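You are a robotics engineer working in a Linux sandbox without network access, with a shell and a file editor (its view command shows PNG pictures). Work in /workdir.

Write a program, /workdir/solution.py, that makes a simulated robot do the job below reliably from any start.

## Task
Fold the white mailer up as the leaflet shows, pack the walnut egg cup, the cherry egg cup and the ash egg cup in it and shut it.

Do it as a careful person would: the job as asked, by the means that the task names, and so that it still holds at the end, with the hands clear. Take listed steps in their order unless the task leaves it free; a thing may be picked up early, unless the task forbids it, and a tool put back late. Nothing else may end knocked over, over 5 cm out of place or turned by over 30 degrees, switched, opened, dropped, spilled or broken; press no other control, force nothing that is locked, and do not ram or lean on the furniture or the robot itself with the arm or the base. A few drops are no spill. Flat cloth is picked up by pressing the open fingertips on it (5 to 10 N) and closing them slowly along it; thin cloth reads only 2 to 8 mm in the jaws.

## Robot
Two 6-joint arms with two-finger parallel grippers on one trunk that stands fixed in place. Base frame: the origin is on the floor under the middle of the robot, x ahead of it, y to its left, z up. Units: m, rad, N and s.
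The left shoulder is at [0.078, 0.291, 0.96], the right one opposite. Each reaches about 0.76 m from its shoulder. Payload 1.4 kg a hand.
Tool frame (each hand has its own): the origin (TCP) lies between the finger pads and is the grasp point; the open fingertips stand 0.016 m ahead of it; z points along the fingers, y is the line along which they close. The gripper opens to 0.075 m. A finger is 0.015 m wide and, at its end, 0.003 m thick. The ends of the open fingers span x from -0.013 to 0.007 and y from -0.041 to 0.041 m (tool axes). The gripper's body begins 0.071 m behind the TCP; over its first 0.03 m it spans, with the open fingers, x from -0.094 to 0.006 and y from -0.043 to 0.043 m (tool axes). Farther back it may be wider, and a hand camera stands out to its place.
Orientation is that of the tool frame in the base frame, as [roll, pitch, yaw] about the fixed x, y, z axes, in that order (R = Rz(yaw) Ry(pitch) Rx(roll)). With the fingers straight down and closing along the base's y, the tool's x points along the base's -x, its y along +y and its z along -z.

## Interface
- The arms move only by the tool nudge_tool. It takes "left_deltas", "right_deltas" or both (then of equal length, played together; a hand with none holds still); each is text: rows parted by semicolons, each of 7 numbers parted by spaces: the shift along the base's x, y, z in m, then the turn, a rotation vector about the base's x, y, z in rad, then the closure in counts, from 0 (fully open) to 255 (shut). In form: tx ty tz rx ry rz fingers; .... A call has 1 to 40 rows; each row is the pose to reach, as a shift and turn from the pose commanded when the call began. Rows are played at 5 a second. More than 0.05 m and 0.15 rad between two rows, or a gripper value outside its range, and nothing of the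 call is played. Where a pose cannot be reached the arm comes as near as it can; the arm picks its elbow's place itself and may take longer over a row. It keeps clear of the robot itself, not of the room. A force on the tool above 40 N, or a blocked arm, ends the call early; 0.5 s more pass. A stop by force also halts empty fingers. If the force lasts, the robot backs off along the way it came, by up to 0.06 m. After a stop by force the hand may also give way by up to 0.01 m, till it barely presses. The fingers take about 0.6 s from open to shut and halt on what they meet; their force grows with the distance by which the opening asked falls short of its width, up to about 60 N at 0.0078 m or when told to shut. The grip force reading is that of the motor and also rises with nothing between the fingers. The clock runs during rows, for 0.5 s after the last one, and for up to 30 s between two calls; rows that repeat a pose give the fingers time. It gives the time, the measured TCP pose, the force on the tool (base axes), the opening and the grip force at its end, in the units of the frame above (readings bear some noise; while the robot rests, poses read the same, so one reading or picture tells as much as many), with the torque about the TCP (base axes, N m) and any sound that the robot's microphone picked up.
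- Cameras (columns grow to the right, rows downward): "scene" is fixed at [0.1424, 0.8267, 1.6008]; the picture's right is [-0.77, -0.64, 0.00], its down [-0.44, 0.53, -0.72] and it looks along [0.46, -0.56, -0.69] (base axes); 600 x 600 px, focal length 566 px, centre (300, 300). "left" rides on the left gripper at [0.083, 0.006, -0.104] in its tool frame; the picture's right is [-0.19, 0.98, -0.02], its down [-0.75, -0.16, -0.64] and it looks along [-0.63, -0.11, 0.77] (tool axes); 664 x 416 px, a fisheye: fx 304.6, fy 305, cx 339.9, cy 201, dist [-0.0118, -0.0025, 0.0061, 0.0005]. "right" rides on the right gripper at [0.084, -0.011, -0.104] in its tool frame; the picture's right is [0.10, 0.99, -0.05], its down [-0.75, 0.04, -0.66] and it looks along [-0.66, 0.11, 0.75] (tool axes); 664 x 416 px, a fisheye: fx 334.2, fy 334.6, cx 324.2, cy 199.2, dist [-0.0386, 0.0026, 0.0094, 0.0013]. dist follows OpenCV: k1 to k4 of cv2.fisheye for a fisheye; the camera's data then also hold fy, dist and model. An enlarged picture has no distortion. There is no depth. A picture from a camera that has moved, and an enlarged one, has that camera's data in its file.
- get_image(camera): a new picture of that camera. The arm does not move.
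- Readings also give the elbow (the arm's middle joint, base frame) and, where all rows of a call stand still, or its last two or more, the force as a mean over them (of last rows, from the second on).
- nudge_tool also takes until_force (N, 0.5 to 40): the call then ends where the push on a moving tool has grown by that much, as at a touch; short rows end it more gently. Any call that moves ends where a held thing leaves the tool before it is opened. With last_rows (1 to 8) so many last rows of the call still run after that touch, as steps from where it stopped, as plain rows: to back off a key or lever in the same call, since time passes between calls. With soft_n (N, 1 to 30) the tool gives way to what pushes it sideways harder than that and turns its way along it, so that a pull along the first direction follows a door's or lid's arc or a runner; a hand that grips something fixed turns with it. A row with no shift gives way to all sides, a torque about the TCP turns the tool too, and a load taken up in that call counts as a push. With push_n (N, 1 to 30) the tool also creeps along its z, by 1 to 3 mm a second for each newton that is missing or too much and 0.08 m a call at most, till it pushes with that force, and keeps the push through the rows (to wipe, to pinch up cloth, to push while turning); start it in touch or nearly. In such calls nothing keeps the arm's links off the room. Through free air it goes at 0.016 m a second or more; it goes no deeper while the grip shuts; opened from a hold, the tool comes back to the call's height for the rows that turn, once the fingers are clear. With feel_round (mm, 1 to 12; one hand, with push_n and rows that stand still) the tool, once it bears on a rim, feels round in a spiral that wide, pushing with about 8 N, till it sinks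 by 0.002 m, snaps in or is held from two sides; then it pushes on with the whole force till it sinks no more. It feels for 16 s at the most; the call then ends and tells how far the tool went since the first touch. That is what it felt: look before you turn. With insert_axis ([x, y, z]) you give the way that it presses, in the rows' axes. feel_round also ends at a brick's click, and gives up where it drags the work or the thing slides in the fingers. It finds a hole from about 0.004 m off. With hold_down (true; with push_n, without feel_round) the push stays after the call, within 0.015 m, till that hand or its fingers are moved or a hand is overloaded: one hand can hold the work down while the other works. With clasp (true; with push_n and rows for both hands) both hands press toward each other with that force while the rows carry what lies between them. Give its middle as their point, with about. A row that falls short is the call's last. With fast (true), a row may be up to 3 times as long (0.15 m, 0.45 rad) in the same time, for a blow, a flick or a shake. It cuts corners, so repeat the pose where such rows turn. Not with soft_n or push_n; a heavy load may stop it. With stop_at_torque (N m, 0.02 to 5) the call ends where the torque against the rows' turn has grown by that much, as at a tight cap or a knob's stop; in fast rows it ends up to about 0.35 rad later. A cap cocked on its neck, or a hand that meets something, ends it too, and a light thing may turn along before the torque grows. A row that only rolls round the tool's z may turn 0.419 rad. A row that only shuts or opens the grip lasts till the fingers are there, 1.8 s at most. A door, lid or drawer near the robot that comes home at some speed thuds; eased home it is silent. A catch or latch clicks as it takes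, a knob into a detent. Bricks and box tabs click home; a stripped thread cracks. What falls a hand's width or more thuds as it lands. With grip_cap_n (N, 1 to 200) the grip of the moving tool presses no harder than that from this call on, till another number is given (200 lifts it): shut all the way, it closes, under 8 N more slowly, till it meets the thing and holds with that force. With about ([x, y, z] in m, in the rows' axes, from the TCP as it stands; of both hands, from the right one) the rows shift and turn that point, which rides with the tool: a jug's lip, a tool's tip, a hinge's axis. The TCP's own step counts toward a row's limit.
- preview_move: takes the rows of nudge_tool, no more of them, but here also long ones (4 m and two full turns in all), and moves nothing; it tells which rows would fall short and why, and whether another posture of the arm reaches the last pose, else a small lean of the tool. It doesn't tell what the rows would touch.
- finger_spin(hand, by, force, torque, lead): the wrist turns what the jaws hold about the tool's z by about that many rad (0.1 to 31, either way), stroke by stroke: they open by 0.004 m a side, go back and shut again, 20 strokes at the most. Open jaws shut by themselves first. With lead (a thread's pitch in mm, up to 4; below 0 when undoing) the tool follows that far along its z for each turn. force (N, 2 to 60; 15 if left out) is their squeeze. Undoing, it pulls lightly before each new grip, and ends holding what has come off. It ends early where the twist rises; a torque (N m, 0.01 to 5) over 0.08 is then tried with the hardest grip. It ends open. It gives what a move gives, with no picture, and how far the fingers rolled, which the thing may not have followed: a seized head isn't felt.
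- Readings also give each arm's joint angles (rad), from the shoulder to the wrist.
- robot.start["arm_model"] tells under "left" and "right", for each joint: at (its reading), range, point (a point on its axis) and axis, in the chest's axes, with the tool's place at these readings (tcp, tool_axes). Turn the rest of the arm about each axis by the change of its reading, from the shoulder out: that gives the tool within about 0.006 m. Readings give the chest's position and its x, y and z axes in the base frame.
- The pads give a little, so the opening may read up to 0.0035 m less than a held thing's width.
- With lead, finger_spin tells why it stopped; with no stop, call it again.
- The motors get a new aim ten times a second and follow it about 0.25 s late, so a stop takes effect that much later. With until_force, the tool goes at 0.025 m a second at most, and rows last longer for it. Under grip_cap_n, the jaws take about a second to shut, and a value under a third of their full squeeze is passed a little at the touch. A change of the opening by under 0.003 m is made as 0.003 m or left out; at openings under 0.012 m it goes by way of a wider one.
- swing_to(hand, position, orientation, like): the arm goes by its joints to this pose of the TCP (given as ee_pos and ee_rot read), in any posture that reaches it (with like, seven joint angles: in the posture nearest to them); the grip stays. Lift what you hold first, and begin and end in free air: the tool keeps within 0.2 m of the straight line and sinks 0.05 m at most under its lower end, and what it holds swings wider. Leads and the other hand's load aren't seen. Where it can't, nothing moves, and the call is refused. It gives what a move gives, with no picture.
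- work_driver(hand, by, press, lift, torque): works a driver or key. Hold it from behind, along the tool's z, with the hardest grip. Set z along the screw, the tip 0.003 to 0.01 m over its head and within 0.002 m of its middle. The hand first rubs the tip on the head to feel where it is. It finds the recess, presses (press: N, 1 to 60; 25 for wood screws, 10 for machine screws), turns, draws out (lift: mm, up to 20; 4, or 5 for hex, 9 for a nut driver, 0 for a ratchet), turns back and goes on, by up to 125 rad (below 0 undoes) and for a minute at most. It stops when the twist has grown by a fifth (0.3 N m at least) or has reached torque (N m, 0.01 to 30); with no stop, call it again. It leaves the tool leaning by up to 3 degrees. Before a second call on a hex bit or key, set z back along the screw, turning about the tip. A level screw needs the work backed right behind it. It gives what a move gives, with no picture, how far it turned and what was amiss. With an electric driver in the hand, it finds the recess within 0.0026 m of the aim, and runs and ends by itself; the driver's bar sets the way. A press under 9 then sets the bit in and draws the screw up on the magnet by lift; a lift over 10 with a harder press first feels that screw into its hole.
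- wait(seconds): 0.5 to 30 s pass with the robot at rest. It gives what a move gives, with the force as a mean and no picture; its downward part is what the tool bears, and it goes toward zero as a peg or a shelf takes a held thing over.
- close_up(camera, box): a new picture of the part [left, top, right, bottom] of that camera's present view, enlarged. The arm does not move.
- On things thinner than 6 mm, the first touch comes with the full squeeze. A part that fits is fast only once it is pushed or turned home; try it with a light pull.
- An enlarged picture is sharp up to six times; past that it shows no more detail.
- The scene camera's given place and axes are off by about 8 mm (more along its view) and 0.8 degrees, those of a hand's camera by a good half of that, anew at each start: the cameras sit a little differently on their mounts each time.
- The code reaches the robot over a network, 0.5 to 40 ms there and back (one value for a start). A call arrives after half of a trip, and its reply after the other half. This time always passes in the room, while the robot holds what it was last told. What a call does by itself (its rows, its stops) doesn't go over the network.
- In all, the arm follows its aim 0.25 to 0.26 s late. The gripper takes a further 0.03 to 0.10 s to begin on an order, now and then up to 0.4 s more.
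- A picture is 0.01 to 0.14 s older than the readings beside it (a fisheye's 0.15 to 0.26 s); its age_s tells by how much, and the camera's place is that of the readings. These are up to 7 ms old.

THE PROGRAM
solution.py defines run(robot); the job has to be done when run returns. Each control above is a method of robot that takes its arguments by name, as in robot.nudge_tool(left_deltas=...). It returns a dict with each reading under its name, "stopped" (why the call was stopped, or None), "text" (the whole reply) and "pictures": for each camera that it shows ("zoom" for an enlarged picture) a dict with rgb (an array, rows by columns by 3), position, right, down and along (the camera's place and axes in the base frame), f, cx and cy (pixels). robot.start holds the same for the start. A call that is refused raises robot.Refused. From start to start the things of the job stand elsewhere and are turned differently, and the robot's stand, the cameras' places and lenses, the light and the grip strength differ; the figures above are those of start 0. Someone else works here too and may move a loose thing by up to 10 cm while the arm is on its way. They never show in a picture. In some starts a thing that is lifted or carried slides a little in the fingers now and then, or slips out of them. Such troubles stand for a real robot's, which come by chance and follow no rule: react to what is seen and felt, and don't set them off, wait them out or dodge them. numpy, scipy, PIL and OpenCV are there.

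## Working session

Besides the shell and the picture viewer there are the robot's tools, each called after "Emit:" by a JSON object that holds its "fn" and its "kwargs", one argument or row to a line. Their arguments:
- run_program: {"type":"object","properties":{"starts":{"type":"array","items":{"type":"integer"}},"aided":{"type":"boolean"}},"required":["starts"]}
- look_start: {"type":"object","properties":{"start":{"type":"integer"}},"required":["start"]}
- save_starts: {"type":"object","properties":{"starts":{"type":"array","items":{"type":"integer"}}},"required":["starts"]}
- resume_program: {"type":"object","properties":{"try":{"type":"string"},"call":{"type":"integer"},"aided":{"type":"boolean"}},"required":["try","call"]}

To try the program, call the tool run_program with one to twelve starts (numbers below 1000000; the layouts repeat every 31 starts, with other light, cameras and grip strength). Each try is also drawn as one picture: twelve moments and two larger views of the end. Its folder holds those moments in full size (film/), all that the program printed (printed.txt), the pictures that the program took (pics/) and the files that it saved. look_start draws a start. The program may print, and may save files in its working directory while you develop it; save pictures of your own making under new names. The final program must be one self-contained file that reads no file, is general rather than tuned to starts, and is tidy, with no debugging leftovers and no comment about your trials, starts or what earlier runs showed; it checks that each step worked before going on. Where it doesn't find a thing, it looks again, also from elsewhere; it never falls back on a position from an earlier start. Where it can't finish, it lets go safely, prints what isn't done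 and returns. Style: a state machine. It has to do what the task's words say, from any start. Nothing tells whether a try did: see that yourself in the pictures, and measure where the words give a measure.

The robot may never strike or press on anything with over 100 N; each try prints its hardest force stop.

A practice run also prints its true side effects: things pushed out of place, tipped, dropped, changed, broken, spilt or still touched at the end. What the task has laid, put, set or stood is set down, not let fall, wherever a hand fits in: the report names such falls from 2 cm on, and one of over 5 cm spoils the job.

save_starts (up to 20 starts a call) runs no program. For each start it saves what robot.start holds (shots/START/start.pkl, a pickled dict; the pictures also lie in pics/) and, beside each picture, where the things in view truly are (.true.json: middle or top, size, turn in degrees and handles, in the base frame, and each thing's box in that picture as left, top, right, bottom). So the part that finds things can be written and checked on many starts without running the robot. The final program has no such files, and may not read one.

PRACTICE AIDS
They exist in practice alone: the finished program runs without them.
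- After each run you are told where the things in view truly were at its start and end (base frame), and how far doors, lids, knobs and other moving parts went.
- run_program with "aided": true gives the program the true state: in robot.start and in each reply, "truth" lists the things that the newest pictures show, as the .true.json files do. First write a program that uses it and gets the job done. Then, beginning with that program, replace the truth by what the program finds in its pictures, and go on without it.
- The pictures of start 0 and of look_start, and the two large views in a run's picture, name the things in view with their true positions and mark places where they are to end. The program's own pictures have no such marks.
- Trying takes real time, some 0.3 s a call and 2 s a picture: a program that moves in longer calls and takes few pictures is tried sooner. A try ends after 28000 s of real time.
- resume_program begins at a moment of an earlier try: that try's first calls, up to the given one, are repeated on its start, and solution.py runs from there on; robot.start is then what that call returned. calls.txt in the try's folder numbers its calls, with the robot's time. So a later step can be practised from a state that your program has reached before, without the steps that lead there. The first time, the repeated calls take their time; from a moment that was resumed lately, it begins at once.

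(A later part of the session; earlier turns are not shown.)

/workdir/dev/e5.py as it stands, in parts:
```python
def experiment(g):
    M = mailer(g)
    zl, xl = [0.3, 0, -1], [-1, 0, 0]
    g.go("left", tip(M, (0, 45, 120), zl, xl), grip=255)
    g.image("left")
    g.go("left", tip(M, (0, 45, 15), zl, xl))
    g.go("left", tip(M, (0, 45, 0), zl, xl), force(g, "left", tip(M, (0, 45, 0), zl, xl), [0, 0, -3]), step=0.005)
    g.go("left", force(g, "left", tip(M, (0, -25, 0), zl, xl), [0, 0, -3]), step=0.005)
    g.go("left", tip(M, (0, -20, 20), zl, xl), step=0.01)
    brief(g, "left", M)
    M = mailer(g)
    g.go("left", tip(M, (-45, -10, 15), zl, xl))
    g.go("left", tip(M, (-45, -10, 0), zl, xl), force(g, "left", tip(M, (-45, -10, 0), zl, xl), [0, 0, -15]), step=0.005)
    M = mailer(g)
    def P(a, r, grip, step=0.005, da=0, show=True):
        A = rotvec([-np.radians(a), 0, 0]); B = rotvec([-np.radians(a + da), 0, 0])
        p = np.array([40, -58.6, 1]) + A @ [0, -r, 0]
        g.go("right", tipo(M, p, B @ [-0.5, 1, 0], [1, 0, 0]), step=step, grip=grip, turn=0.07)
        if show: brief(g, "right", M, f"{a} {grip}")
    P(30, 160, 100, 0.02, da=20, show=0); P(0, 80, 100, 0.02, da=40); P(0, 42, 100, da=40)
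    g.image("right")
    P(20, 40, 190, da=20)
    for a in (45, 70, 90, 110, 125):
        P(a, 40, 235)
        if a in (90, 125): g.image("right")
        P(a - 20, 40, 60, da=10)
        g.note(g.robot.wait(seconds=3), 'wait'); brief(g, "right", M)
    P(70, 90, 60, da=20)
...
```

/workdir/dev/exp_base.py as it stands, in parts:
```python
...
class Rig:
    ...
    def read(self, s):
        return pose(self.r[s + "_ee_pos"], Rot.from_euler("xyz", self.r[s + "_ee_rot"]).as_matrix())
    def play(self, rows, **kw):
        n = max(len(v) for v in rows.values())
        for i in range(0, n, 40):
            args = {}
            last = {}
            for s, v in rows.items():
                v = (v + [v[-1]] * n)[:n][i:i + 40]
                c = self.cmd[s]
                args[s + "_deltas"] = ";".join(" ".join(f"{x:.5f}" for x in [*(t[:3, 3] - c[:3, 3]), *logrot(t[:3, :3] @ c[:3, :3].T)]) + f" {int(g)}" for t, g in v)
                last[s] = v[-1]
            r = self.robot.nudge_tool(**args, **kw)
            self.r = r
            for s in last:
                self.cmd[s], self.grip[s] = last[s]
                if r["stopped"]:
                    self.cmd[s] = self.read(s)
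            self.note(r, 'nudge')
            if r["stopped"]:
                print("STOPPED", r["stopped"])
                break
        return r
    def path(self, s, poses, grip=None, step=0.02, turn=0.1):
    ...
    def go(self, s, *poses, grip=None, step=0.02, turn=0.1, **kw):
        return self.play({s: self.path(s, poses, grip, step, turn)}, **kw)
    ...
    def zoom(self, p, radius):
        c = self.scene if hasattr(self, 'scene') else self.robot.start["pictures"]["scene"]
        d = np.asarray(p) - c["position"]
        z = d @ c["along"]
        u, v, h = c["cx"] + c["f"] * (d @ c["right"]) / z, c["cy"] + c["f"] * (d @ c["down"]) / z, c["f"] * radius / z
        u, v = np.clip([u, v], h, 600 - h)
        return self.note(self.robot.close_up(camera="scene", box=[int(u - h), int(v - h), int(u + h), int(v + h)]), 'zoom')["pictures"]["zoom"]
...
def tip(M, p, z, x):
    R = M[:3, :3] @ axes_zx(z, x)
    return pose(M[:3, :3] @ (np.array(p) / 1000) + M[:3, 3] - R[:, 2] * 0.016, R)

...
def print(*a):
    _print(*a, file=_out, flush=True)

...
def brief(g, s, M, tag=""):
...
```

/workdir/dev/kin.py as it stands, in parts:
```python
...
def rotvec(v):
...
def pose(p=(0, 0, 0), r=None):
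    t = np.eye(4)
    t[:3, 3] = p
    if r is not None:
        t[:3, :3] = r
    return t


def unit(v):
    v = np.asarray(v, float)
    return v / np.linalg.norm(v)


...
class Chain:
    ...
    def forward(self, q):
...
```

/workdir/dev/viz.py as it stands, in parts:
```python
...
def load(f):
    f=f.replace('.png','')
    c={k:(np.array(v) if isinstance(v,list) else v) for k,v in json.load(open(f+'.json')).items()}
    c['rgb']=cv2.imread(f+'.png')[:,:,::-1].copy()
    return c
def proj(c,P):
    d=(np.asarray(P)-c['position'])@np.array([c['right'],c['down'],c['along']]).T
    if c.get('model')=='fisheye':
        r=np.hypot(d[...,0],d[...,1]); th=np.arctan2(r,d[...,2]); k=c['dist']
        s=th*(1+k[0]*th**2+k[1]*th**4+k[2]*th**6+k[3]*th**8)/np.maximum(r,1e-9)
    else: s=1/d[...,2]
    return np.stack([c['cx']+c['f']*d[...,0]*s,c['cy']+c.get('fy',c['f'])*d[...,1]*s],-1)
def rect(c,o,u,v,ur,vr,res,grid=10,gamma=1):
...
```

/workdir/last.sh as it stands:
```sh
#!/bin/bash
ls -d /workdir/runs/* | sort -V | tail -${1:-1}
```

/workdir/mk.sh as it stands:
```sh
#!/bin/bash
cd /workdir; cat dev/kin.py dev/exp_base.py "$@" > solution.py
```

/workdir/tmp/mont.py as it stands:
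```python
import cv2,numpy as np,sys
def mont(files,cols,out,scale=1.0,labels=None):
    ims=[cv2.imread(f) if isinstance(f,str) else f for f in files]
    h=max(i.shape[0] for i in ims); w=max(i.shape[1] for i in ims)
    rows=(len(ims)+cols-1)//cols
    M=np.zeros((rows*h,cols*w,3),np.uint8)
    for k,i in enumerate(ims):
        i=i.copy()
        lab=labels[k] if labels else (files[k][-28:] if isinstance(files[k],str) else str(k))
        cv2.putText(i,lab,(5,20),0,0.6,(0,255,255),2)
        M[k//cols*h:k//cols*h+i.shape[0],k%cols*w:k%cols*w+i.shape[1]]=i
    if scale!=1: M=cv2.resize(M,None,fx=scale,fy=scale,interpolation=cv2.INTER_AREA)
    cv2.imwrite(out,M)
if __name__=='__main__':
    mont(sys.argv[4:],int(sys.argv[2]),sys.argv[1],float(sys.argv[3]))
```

View /workdir/tmp/m.png

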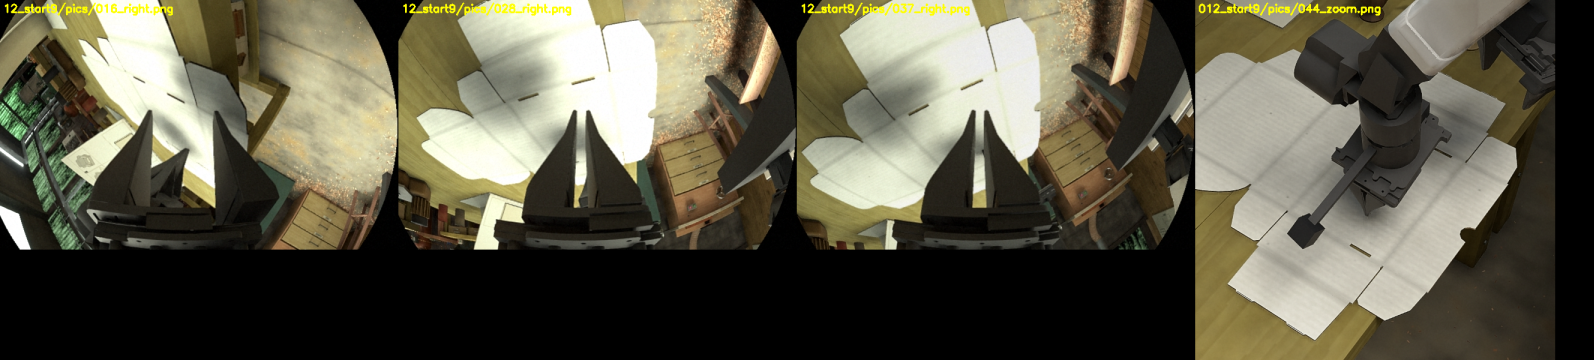

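```bash
cd /workdir; cat > tmp/texts.py <<'E'
import pickle,sys,glob,re
seen=set()
for run in sys.argv[1:]:
    L=pickle.load(open(f'{run}/log.pkl','rb'))
    for k,e in enumerate(L):
        r=e[1]
        for l in r['text'].split('\n'):
            if re.match(r'(t:|left_|right_|chest|left joints|right joints)',l): continue
            key=re.sub(r'[-0-9.]+','',l)
            if key not in seen: seen.add(key); print(run[-11:],k,e[0],l[:400])
        for kk in r:
            if kk not in seen: seen.add(kk); print('KEY',kk) if k>0 else None
E
python3 tmp/texts.py runs/00[3-9]* runs/01*
```

```text
KEY left_mean force
KEY right_mean force
KEY left joints allow a turn about the tool's z of
/003_start0 3 image taken
/003_start0 16 zoom 5.61 times; it has an f, cx and cy of its own
KEY 5.61 times; it has an f, cx and cy of its own
/003_start0 18 nudge stopped in row 16 (left hand): the force on the tool changed by as much as was asked; the commanded pose now lies on the row's line, as far along as the tool got
KEY stopped in row 16 (left hand)
KEY 2.43 times; it has an f, cx and cy of its own
KEY 5.13 times; it has an f, cx and cy of its own
KEY 5.77 times; it has an f, cx and cy of its own
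KEY 5.36 times; it has an f, cx and cy of its own
KEY 6.12 times; it has an f, cx and cy of its own
KEY 5.88 times; it has an f, cx and cy of its own
KEY 6.32 times; it has an f, cx and cy of its own
KEY 5.45 times; it has an f, cx and cy of its own
KEY 2.84 times; it has an f, cx and cy of its own
KEY 6.90 times; it has an f, cx and cy of its own
KEY 7.14 times; it has an f, cx and cy of its own
KEY 6.98 times; it has an f, cx and cy of its own
/004_start0 30 nudge left hand out of reach, approached as far as the arm can: row 6 (row 6: joint 6 at its end (1 is at the shoulder); short by 0.0 m and 0.087 rad)
KEY left hand out of reach, approached as far as the arm can
KEY 7.06 times; it has an f, cx and cy of its own
KEY right joints allow a turn about the tool's z of
KEY 3.43 times; it has an f, cx and cy of its own
/009_start7 18 nudge stops so far: 1
/009_start7 18 nudge stopped in row 7 (left hand): the arm was blocked (arm near the robot's body); the commanded pose is now the measured one
KEY stops so far
KEY stopped in row 7 (left hand)
/011_start9 3 nudge right hand out of reach, approached as far as the arm can: row 19 (row 19: the arm is stretched; short by 0.019 m and 0.07 rad)
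KEY right hand out of reach, approached as far as the arm can
KEY 2.86 times; it has an f, cx and cy of its own
/012_start9 9 nudge right hand out of reach, approached as far as the arm can: row 21 (row 21: the arm would meet the robot's body; short by 0.007 m and 0.035 rad)
/012_start9 24 nudge right hand out of reach, approached as far as the arm can: row 7 (row 7: the arm can't take that pose from this posture; short by 0.006 m and 0.07 rad)
KEY 2.88 times; it has an f, cx and cy of its own
```

```bash
cd /workdir
python3 - <<'E'
import re
s=open('/workdir/dev/exp_base.py').read()
s=s.replace('''                if r["stopped"]:
                    self.cmd[s] = self.read(s)''','''                if r["stopped"] or s + " hand out of reach" in r["text"]:
                    self.cmd[s] = self.read(s)
                    print("RESYNC", [l[-130:] for l in r["text"].split("\\n") if "reach" in l])''')
open('/workdir/dev/exp_base.py','w').write(s)
s=open('/workdir/dev/e5.py').read()
s=s.replace("[0, 0, -3]","[0, 0, -6]").replace("tip(M, (0, -25, 0), zl, xl), [0, 0, -6]","tip(M, (0, -5, 0), zl, xl), [-4, 0, -6]").replace("(0, -20, 20)","(0, -5, 20)")
s=s.replace("P(30, 160, 100, 0.02, da=20, show=0); P(0, 80, 100, 0.02, da=40)","P(60, 140, 100, 0.02, da=0, show=0); P(0, 75, 100, 0.02, da=45)")
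s=s.replace('''    g.go("left", tip(M, (0, -5, 20)''','''    brief(g, "left", M)\n    g.go("left", tip(M, (0, -5, 20)''')
open('/workdir/dev/e5.py','w').write(s)
E
./mk.sh dev/e5.py
```

```text
(no output)
```

Emit:
{"fn": "run_program", "kwargs": {
  "starts": [0],
  "aided": true
}}

```text
start 0: the program ran to its end; ended at 86 s after 33 calls; force stops 0; side effects: the hand isn't clear of order box; picture: runs/013_start0/film.png
truly, at the start (base frame, m): white mailer middle [0.493, 0.183, 0.739], turned -94.0 degrees; walnut egg cup middle [0.516, -0.234, 0.76], turned 70.0 degrees; white mailer inside top [0.497, 0.183, 0.74], turned -94.0 degrees; cherry egg cup middle [0.426, -0.111, 0.76], turned -14.0 degrees; ash egg cup middle [0.579, -0.117, 0.76], turned -13.0 degrees; white mailer front wall middle [0.408, 0.19, 0.739], turned to 0.0 degrees (shut 90.0, open 0.0); white mailer right front ear middle [0.4, 0.076, 0.739], turned to -0.0 degrees (shut 90.0, open 0.0); white mailer left front ear middle [0.417, 0.303, 0.739], turned to -0.0 degrees (shut 90.0, open 0.0); white mailer right outer wall middle [0.484, 0.066, 0.739], turned to 0.0 degrees (shut 90.0, open 0.0); white mailer right wall top middle [0.482, 0.036, 0.739], turned to 0.0 degrees (shut 90.0, open 0.0); white mailer right inner wall middle [0.48, 0.008, 0.739], turned to 0.0 degrees (shut 90.0, open 0.0); white mailer left outer wall middle [0.501, 0.301, 0.739], turned to 0.0 degrees (shut 90.0, open 0.0); white mailer left wall top middle [0.504, 0.33, 0.739], turned to 0.0 degrees (shut 90.0, open 0.0); white mailer back wall middle [0.578, 0.177, 0.739], turned to -0.0 degrees (shut 90.0, open 0.0); white mailer right back ear middle [0.568, 0.063, 0.739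], turned to 0.0 degrees (shut 90.0, open 0.0); white mailer left inner wall middle [0.506, 0.359, 0.739], turned to 0.0 degrees (shut 90.0, open 0.0)
truly, at the end (base frame, m): white mailer middle [0.471, 0.196, 0.739], turned -92.0 degrees; white mailer inside top [0.475, 0.196, 0.74], turned -92.0 degrees; cherry egg cup middle [0.426, -0.111, 0.76], turned -14.0 degrees; ash egg cup middle [0.579, -0.117, 0.76], turned -13.0 degrees; white mailer right front ear middle [0.384, 0.085, 0.748], turned to 1.0 degrees (shut 90.0, open 0.0); white mailer left outer wall middle [0.475, 0.314, 0.739], turned to 0.4 degrees (shut 90.0, open 0.0); white mailer front wall middle [0.387, 0.199, 0.748], turned to 18.0 degrees (shut 90.0, open 0.0); white mailer back wall middle [0.556, 0.193, 0.739], turned to -0.0 degrees (shut 90.0, open 0.0); white mailer left wall top middle [0.476, 0.344, 0.74], turned to 0.1 degrees (shut 90.0, open 0.0); white mailer left back ear middle [0.559, 0.307, 0.74], turned to 1.1 degrees (shut 90.0, open 0.0); white mailer left front ear middle [0.392, 0.313, 0.747], turned to 0.6 degrees (shut 90.0, open 0.0); white mailer right outer wall middle [0.467, 0.079, 0.74], turned to 0.5 degrees (shut 90.0, open 0.0); white mailer right wall top middle [0.466, 0.049, 0.74], turned to 0.1 degrees (shut 90.0, open 0.0); white mailer left inner wall middle [0.477, 0.372, 0.74], turned to 0.1 degrees (shut 90.0, open 0.0); white mailer right inner wall middle [0.465, 0.02, 0.74], turned to 0.1 degrees (shut 90.0, open 0.0); white mailer lid middle [0.641, 0.19, 0.739], turned to 0.0 degrees (shut 90.0, open 0.0)
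truly, parts that move: white mailer front wall turns from 90 (shut) to 0 (open) degrees: 0 at the start, 0 to 38.1 on the way, 18 at the end; white mailer right front ear turns from 90 (shut) to 0 (open) degrees: -0 at the start, -0 to 1 on the way, 1 at the end; white mailer left front ear turns from 90 (shut) to 0 (open) degrees: -0 at the start, -0 to 0.6 on the way, 0.6 at the end; white mailer right outer wall turns from 90 (shut) to 0 (open) degrees: 0 at the start, 0 to 0.5 on the way, 0.5 at the end; white mailer right wall top turns from 90 (shut) to 0 (open) degrees: 0 at the start, 0 to 0.1 on the way, 0.1 at the end; white mailer right inner wall turns from 90 (shut) to 0 (open) degrees: 0 at the start, 0 to 0.1 on the way, 0.1 at the end; white mailer left outer wall turns from 90 (shut) to 0 (open) degrees: 0 at the start, 0 to 0.7 on the way, 0.4 at the end; white mailer left wall top turns from 90 (shut) to 0 (open) degrees: 0 at the start, 0 to 0.1 on the way, 0.1 at the end
```

```bash
cd /workdir; R=$(./last.sh); cat $R/out.txt; python3 tmp/mont.py tmp/m.png 4 0.6 $(ls $R/pics/*.png | tail -4)
```

```text
[5]  l tip=[-1.1 -8.6  0.3] F=[0. 5. 5.] box=[ -1. -40.   1.],-94.0,0 
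[6]  l tip=[-1.  -8.5 15.6] F=[ 0. -1.  0.] box=[ -3. -46.   1.],-95.0,0 
RESYNC ["out of reach, approached as far as the arm can: row 7 (row 7: the arm would meet the robot's body; short by 0.011 m and 0.017 rad)"]
[10] 0 100 r tip=[  39.  -132.5   14.1] F=[1. 1. 2.] box=[0. 0. 1.],-95.0,0 
RESYNC ["out of reach, approached as far as the arm can: row 2 (row 2: the arm would meet the robot's body; short by 0.006 m and 0.017 rad)"]
[11] 0 100 r tip=[  39.6 -129.8   12.6] F=[-0.  0.  0.] box=[0. 0. 1.],-95.0,0 
[13] 20 190 r tip=[  38.7 -108.5   17. ] F=[ 1. -4.  3.] box=[-1.  3.  1.],-93.0,0 
RESYNC []
STOPPED stopped in row 3 (right hand): the held thing left the tool; the commanded pose is now the measured one
[14] 45 235 r tip=[ 37.4 -95.   37. ] F=[ 1. -0.  1.] box=[-5. 11.  1.],-91.0,0 fw=28 lfe=1 lbe=1
[15] 25 60 r tip=[ 37.7 -93.8  21.7] F=[1. 1. 0.] box=[-5. 12.  1.],-90.0,0 fw=11 low=1 lfe=1 lbe=1
[16]  r tip=[ 37.7 -93.6  21.9] F=[1. 0. 0.] box=[-5. 12.  1.],-90.0,0 fw=11 low=1 lfe=1 lbe=1
RESYNC []
STOPPED stopped in row 5 (right hand): the held thing left the tool; the commanded pose is now the measured one
[17] 70 235 r tip=[ 30.7 -77.9  39.8] F=[-2.  0.  1.] box=[-10.  20.   2.],-91.0,0 rfe=1 fw=38 lfe=1 lbe=1
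[18] 50 60 r tip=[ 38.1 -84.   32.3] F=[-1. -1.  0.] box=[-10.  20.   1.],-91.0,0 rfe=1 fw=19 lfe=1 lbe=1
[19]  r tip=[ 38.1 -84.1  32.2] F=[ 1. -0.  0.] box=[-10.  20.   1.],-91.0,0 rfe=1 fw=19 lfe=1 lbe=1
[20] 90 235 r tip=[ 37.6 -81.8  44.5] F=[ 3. -5.  0.] box=[-10.  22.   1.],-92.0,0 rfe=1 fw=36 lfe=1 lbe=1
[22] 70 60 r tip=[ 32.9 -89.7  40.1] F=[ 0. -4.  3.] box=[-9. 23.  1.],-92.0,0 rfe=1 fw=18 lfe=1 lbe=1
[23]  r tip=[ 33.  -89.6  40. ] F=[-0. -2.  2.] box=[-9. 23.  1.],-92.0,0 rfe=1 fw=18 lfe=1 lbe=1
RESYNC ["h, approached as far as the arm can: row 7 (row 7: the arm can't take that pose from this posture; short by 0.003 m and 0.052 rad)"]
[24] 110 235 r tip=[ 40.6 -71.9  49.5] F=[ 4. -5.  3.] box=[-9. 23.  1.],-92.0,0 rfe=1 fw=18 lfe=1 lbe=1
[25] 90 60 r tip=[ 35.2 -87.3  51.9] F=[  6. -11.   8.] box=[-9. 23.  1.],-92.0,0 rfe=1 fw=18 lbe=1 lfe=1 llw=1
[26]  r tip=[ 35.2 -87.1  52.1] F=[  3. -11.   7.] box=[-9. 23.  1.],-92.0,0 rfe=1 fw=18 lbe=1 lfe=1 llw=1
RESYNC ["h, approached as far as the arm can: row 2 (row 2: the arm can't take that pose from this posture; short by 0.004 m and 0.052 rad)"]
[27] 125 235 r tip=[ 31.9 -63.3  46.7] F=[ 3. -7.  5.] box=[-9. 23.  1.],-92.0,0 rfe=1 fw=18 lbe=1 lfe=1
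RESYNC ["h, approached as far as the arm can: row 1 (row 1: the arm can't take that pose from this posture; short by 0.004 m and 0.035 rad)"]
[29] 105 60 r tip=[ 32.  -80.4  56.4] F=[ 2. -9.  8.] box=[-9. 23.  1.],-92.0,0 rfe=1 fw=18 lbe=1 lfe=1 llw=1
[30]  r tip=[ 32.  -80.4  56.4] F=[  3. -10.   7.] box=[-9. 23.  1.],-92.0,0 rfe=1 fw=18 lbe=1 lfe=1 llw=1
[31] 70 60 r tip=[ 47.4 -74.6  49.4] F=[-1. -5.  1.] box=[-9. 23.  1.],-92.0,0 rfe=1 fw=18 lbe=1 lfe=1
[32]  l tip=[-55.5  22.3   5.1] F=[-1.  5. -1.] box=[-9. 23.  1.],-92.0,0 rfe=1 fw=18 lbe=1 lfe=1
```

View /workdir/tmp/m.png

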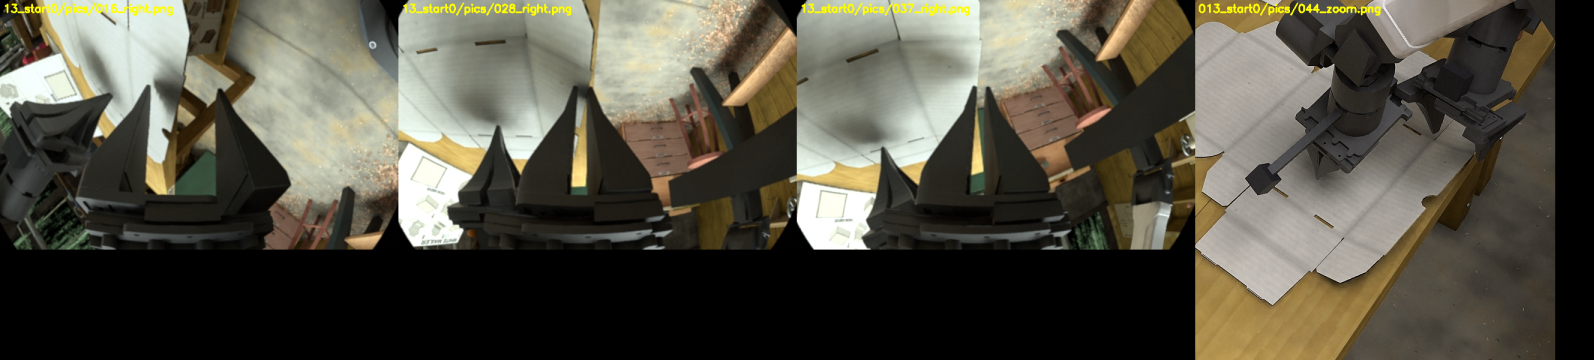

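```bash
cd /workdir
python3 - <<'E'
import sys; sys.path.insert(0,'dev')
from viz import *
ims=[]
for s in range(16):
    c=load(f'shots/{s}/pics/000_scene')
    z=[t for t in json.load(open(f'shots/{s}/pics/000_scene.true.json'))['things'] if t['name']=='white mailer'][0]['centre'][2]
    im=rect(c,np.array([0,0,z]),np.array([0,-1,0]),np.array([-1,0,0]),(-700,420),(-950,-100),2.5,0,0.7)
    for x in range(100,1000,100): cv2.line(im,(0,int((950-x)/2.5)),(999,int((950-x)/2.5)),(255,0,0) if x!=500 else (0,0,255),1)
    for y in range(-400,700,100): cv2.line(im,(int((700-y)/2.5),0),(int((700-y)/2.5),999),(255,0,0) if y else (0,0,255),1)
    ims.append(im)
mont(ims,4,'tmp/m.png')
E
```

```text
(no output)
```

View /workdir/tmp/m.png

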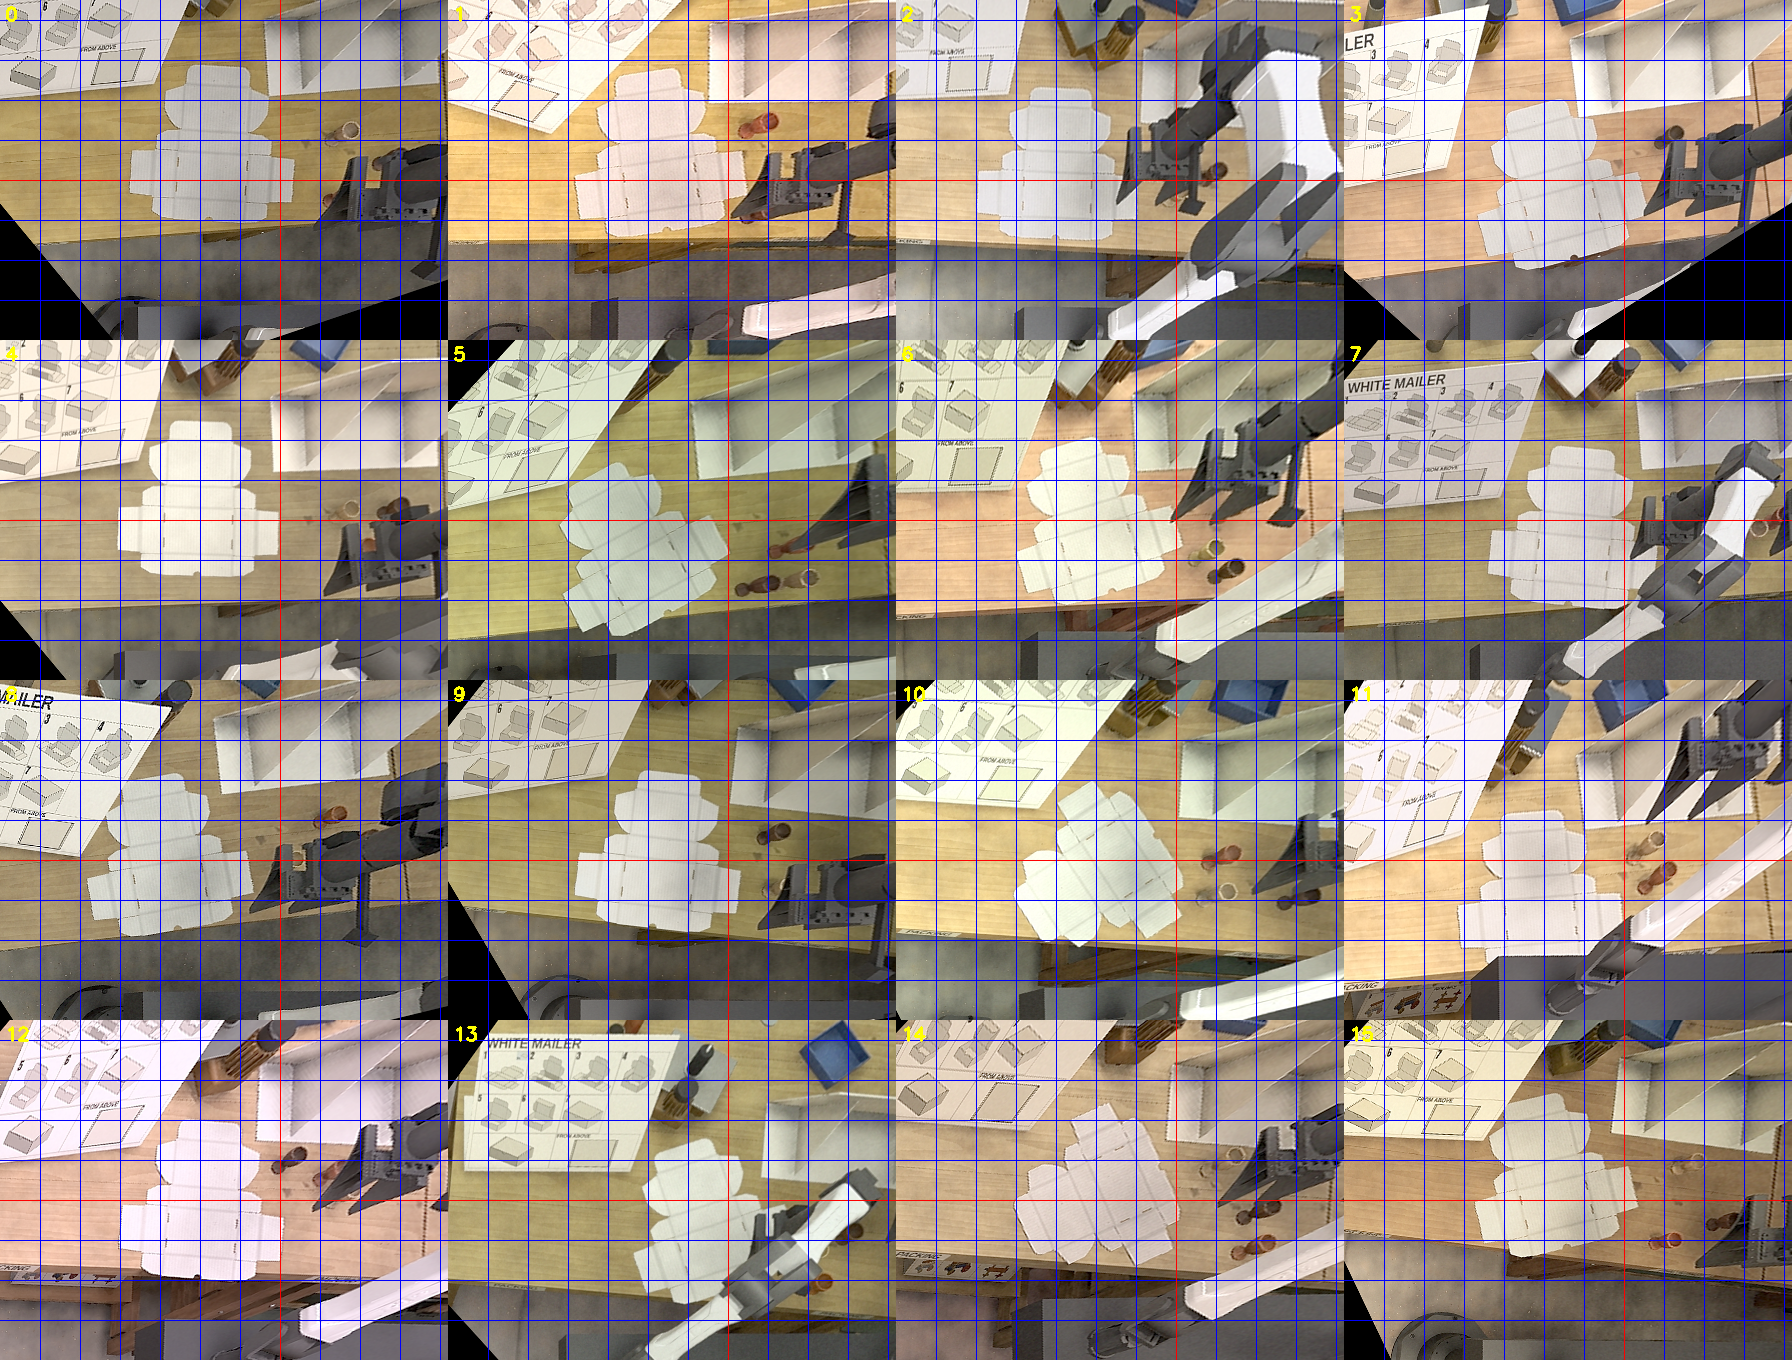

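```bash
cd /workdir
cat >> dev/kin.py <<'E'


def hand_balls(gap):
    """Balls (x, y, z, radius; tool frame, mm) that cover a hand whose jaws stand gap mm apart."""
    balls = [(-44.5, 0, z, 32) for z in (-110, -135, -160, -185)]
    balls += [(x, y, -83, 14) for x in (-84, -57, -30, -4) for y in (-32, 0, 32)]
    balls += [(-84, 0, -102, 16), (85, 0, -120, 20)] + [(x, 0, -122, 11) for x in (0, 20, 40, 60)]
    for x, z, r in ((3, 13, 2), (-3, 13, 2), (3, 3, 2.5), (-12, 3, 2.5), (2, -10, 4), (-10, -10, 4), (-22, -10, 4),
                    (0, -24, 6.5), (-16, -24, 6.5), (-31, -24, 6.5), (-3, -40, 10), (-22, -40, 10), (-42, -40, 10),
                    (-6, -60, 13), (-32, -60, 13), (-58, -58, 13), (-82, -63, 13)):
        balls += [(x, s * (gap / 2 + r - 0.5), z, r) for s in (-1, 1)]
    return np.array(balls, float)


def arm_balls(chain, q, gap):
    t, jac, p = chain.forward(q)
    axes = jac[3:].T
    hand = hand_balls(gap) / 1000
    hand[:, :3] = hand[:, :3] @ t[:3, :3].T + t[:3, 3]
    wrist = t[:3, :3] @ [-0.0445, 0, -0.166] + t[:3, 3]
    out = unit(p[4] - wrist)
    bend = p[2] + 0.06 * rotvec(-1.33 * axes[2]) @ unit(p[3] - p[2])
    rest = [[*(p[1] + s * (p[2] - p[1])), 0.042] for s in np.linspace(0.2, 1, 6)]
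    rest += [[*(bend + s * (p[3] - bend)), 0.037] for s in np.linspace(0, 0.86, 7)]
    rest += [[*p[3], 0.043], [*(wrist + 0.066 * out), 0.041], [*((wrist + p[3]) / 2 + 0.045 * out), 0.036]]
    return np.vstack([hand, rest])


def ball_gap(a, b):
    return float((np.linalg.norm(a[:, None, :3] - b[None, :, :3], axis=2) - a[:, None, 3] - b[None, :, 3]).min())
E
python3 - <<'E'
import sys; sys.path.insert(0,'dev')
from viz import *
ims=[]
for run,f,li in (('004_start0','035_scene',-1),('004_start0','020_zoom',18),('013_start0','044_zoom',-1)):
    L=pickle.load(open(f'runs/{run}/log.pkl','rb')); c=load(f'runs/{run}/pics/{f}')
    c['position']=c['position']+[-0.018,0.010,0]
    im=(255*(c['rgb'][:,:,::-1]/255.)**0.6).astype(np.uint8).copy()
    B=[]
    for s in ('left','right'):
        ch=Chain(L[0][1],s); r=L[li][1]
        b=arm_balls(ch,np.array(r[s+'_joint angles'])[ch.JOINTS],r[s+'_opening']*1000); B.append(b)
        for x in b:
            p=proj(c,x[:3]); cv2.circle(im,tuple(int(v) for v in p),int(x[3]*c['f']/((x[:3]-c['position'])@c['along'])),(0,255,0),1)
    print(ball_gap(*B))
    ims.append(im)
mont(ims,3,'tmp/m.png')
E
```

```text
Traceback (most recent call last):
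  File "<stdin>", line 11, in <module>
KeyError: 'left_joint angles'
```

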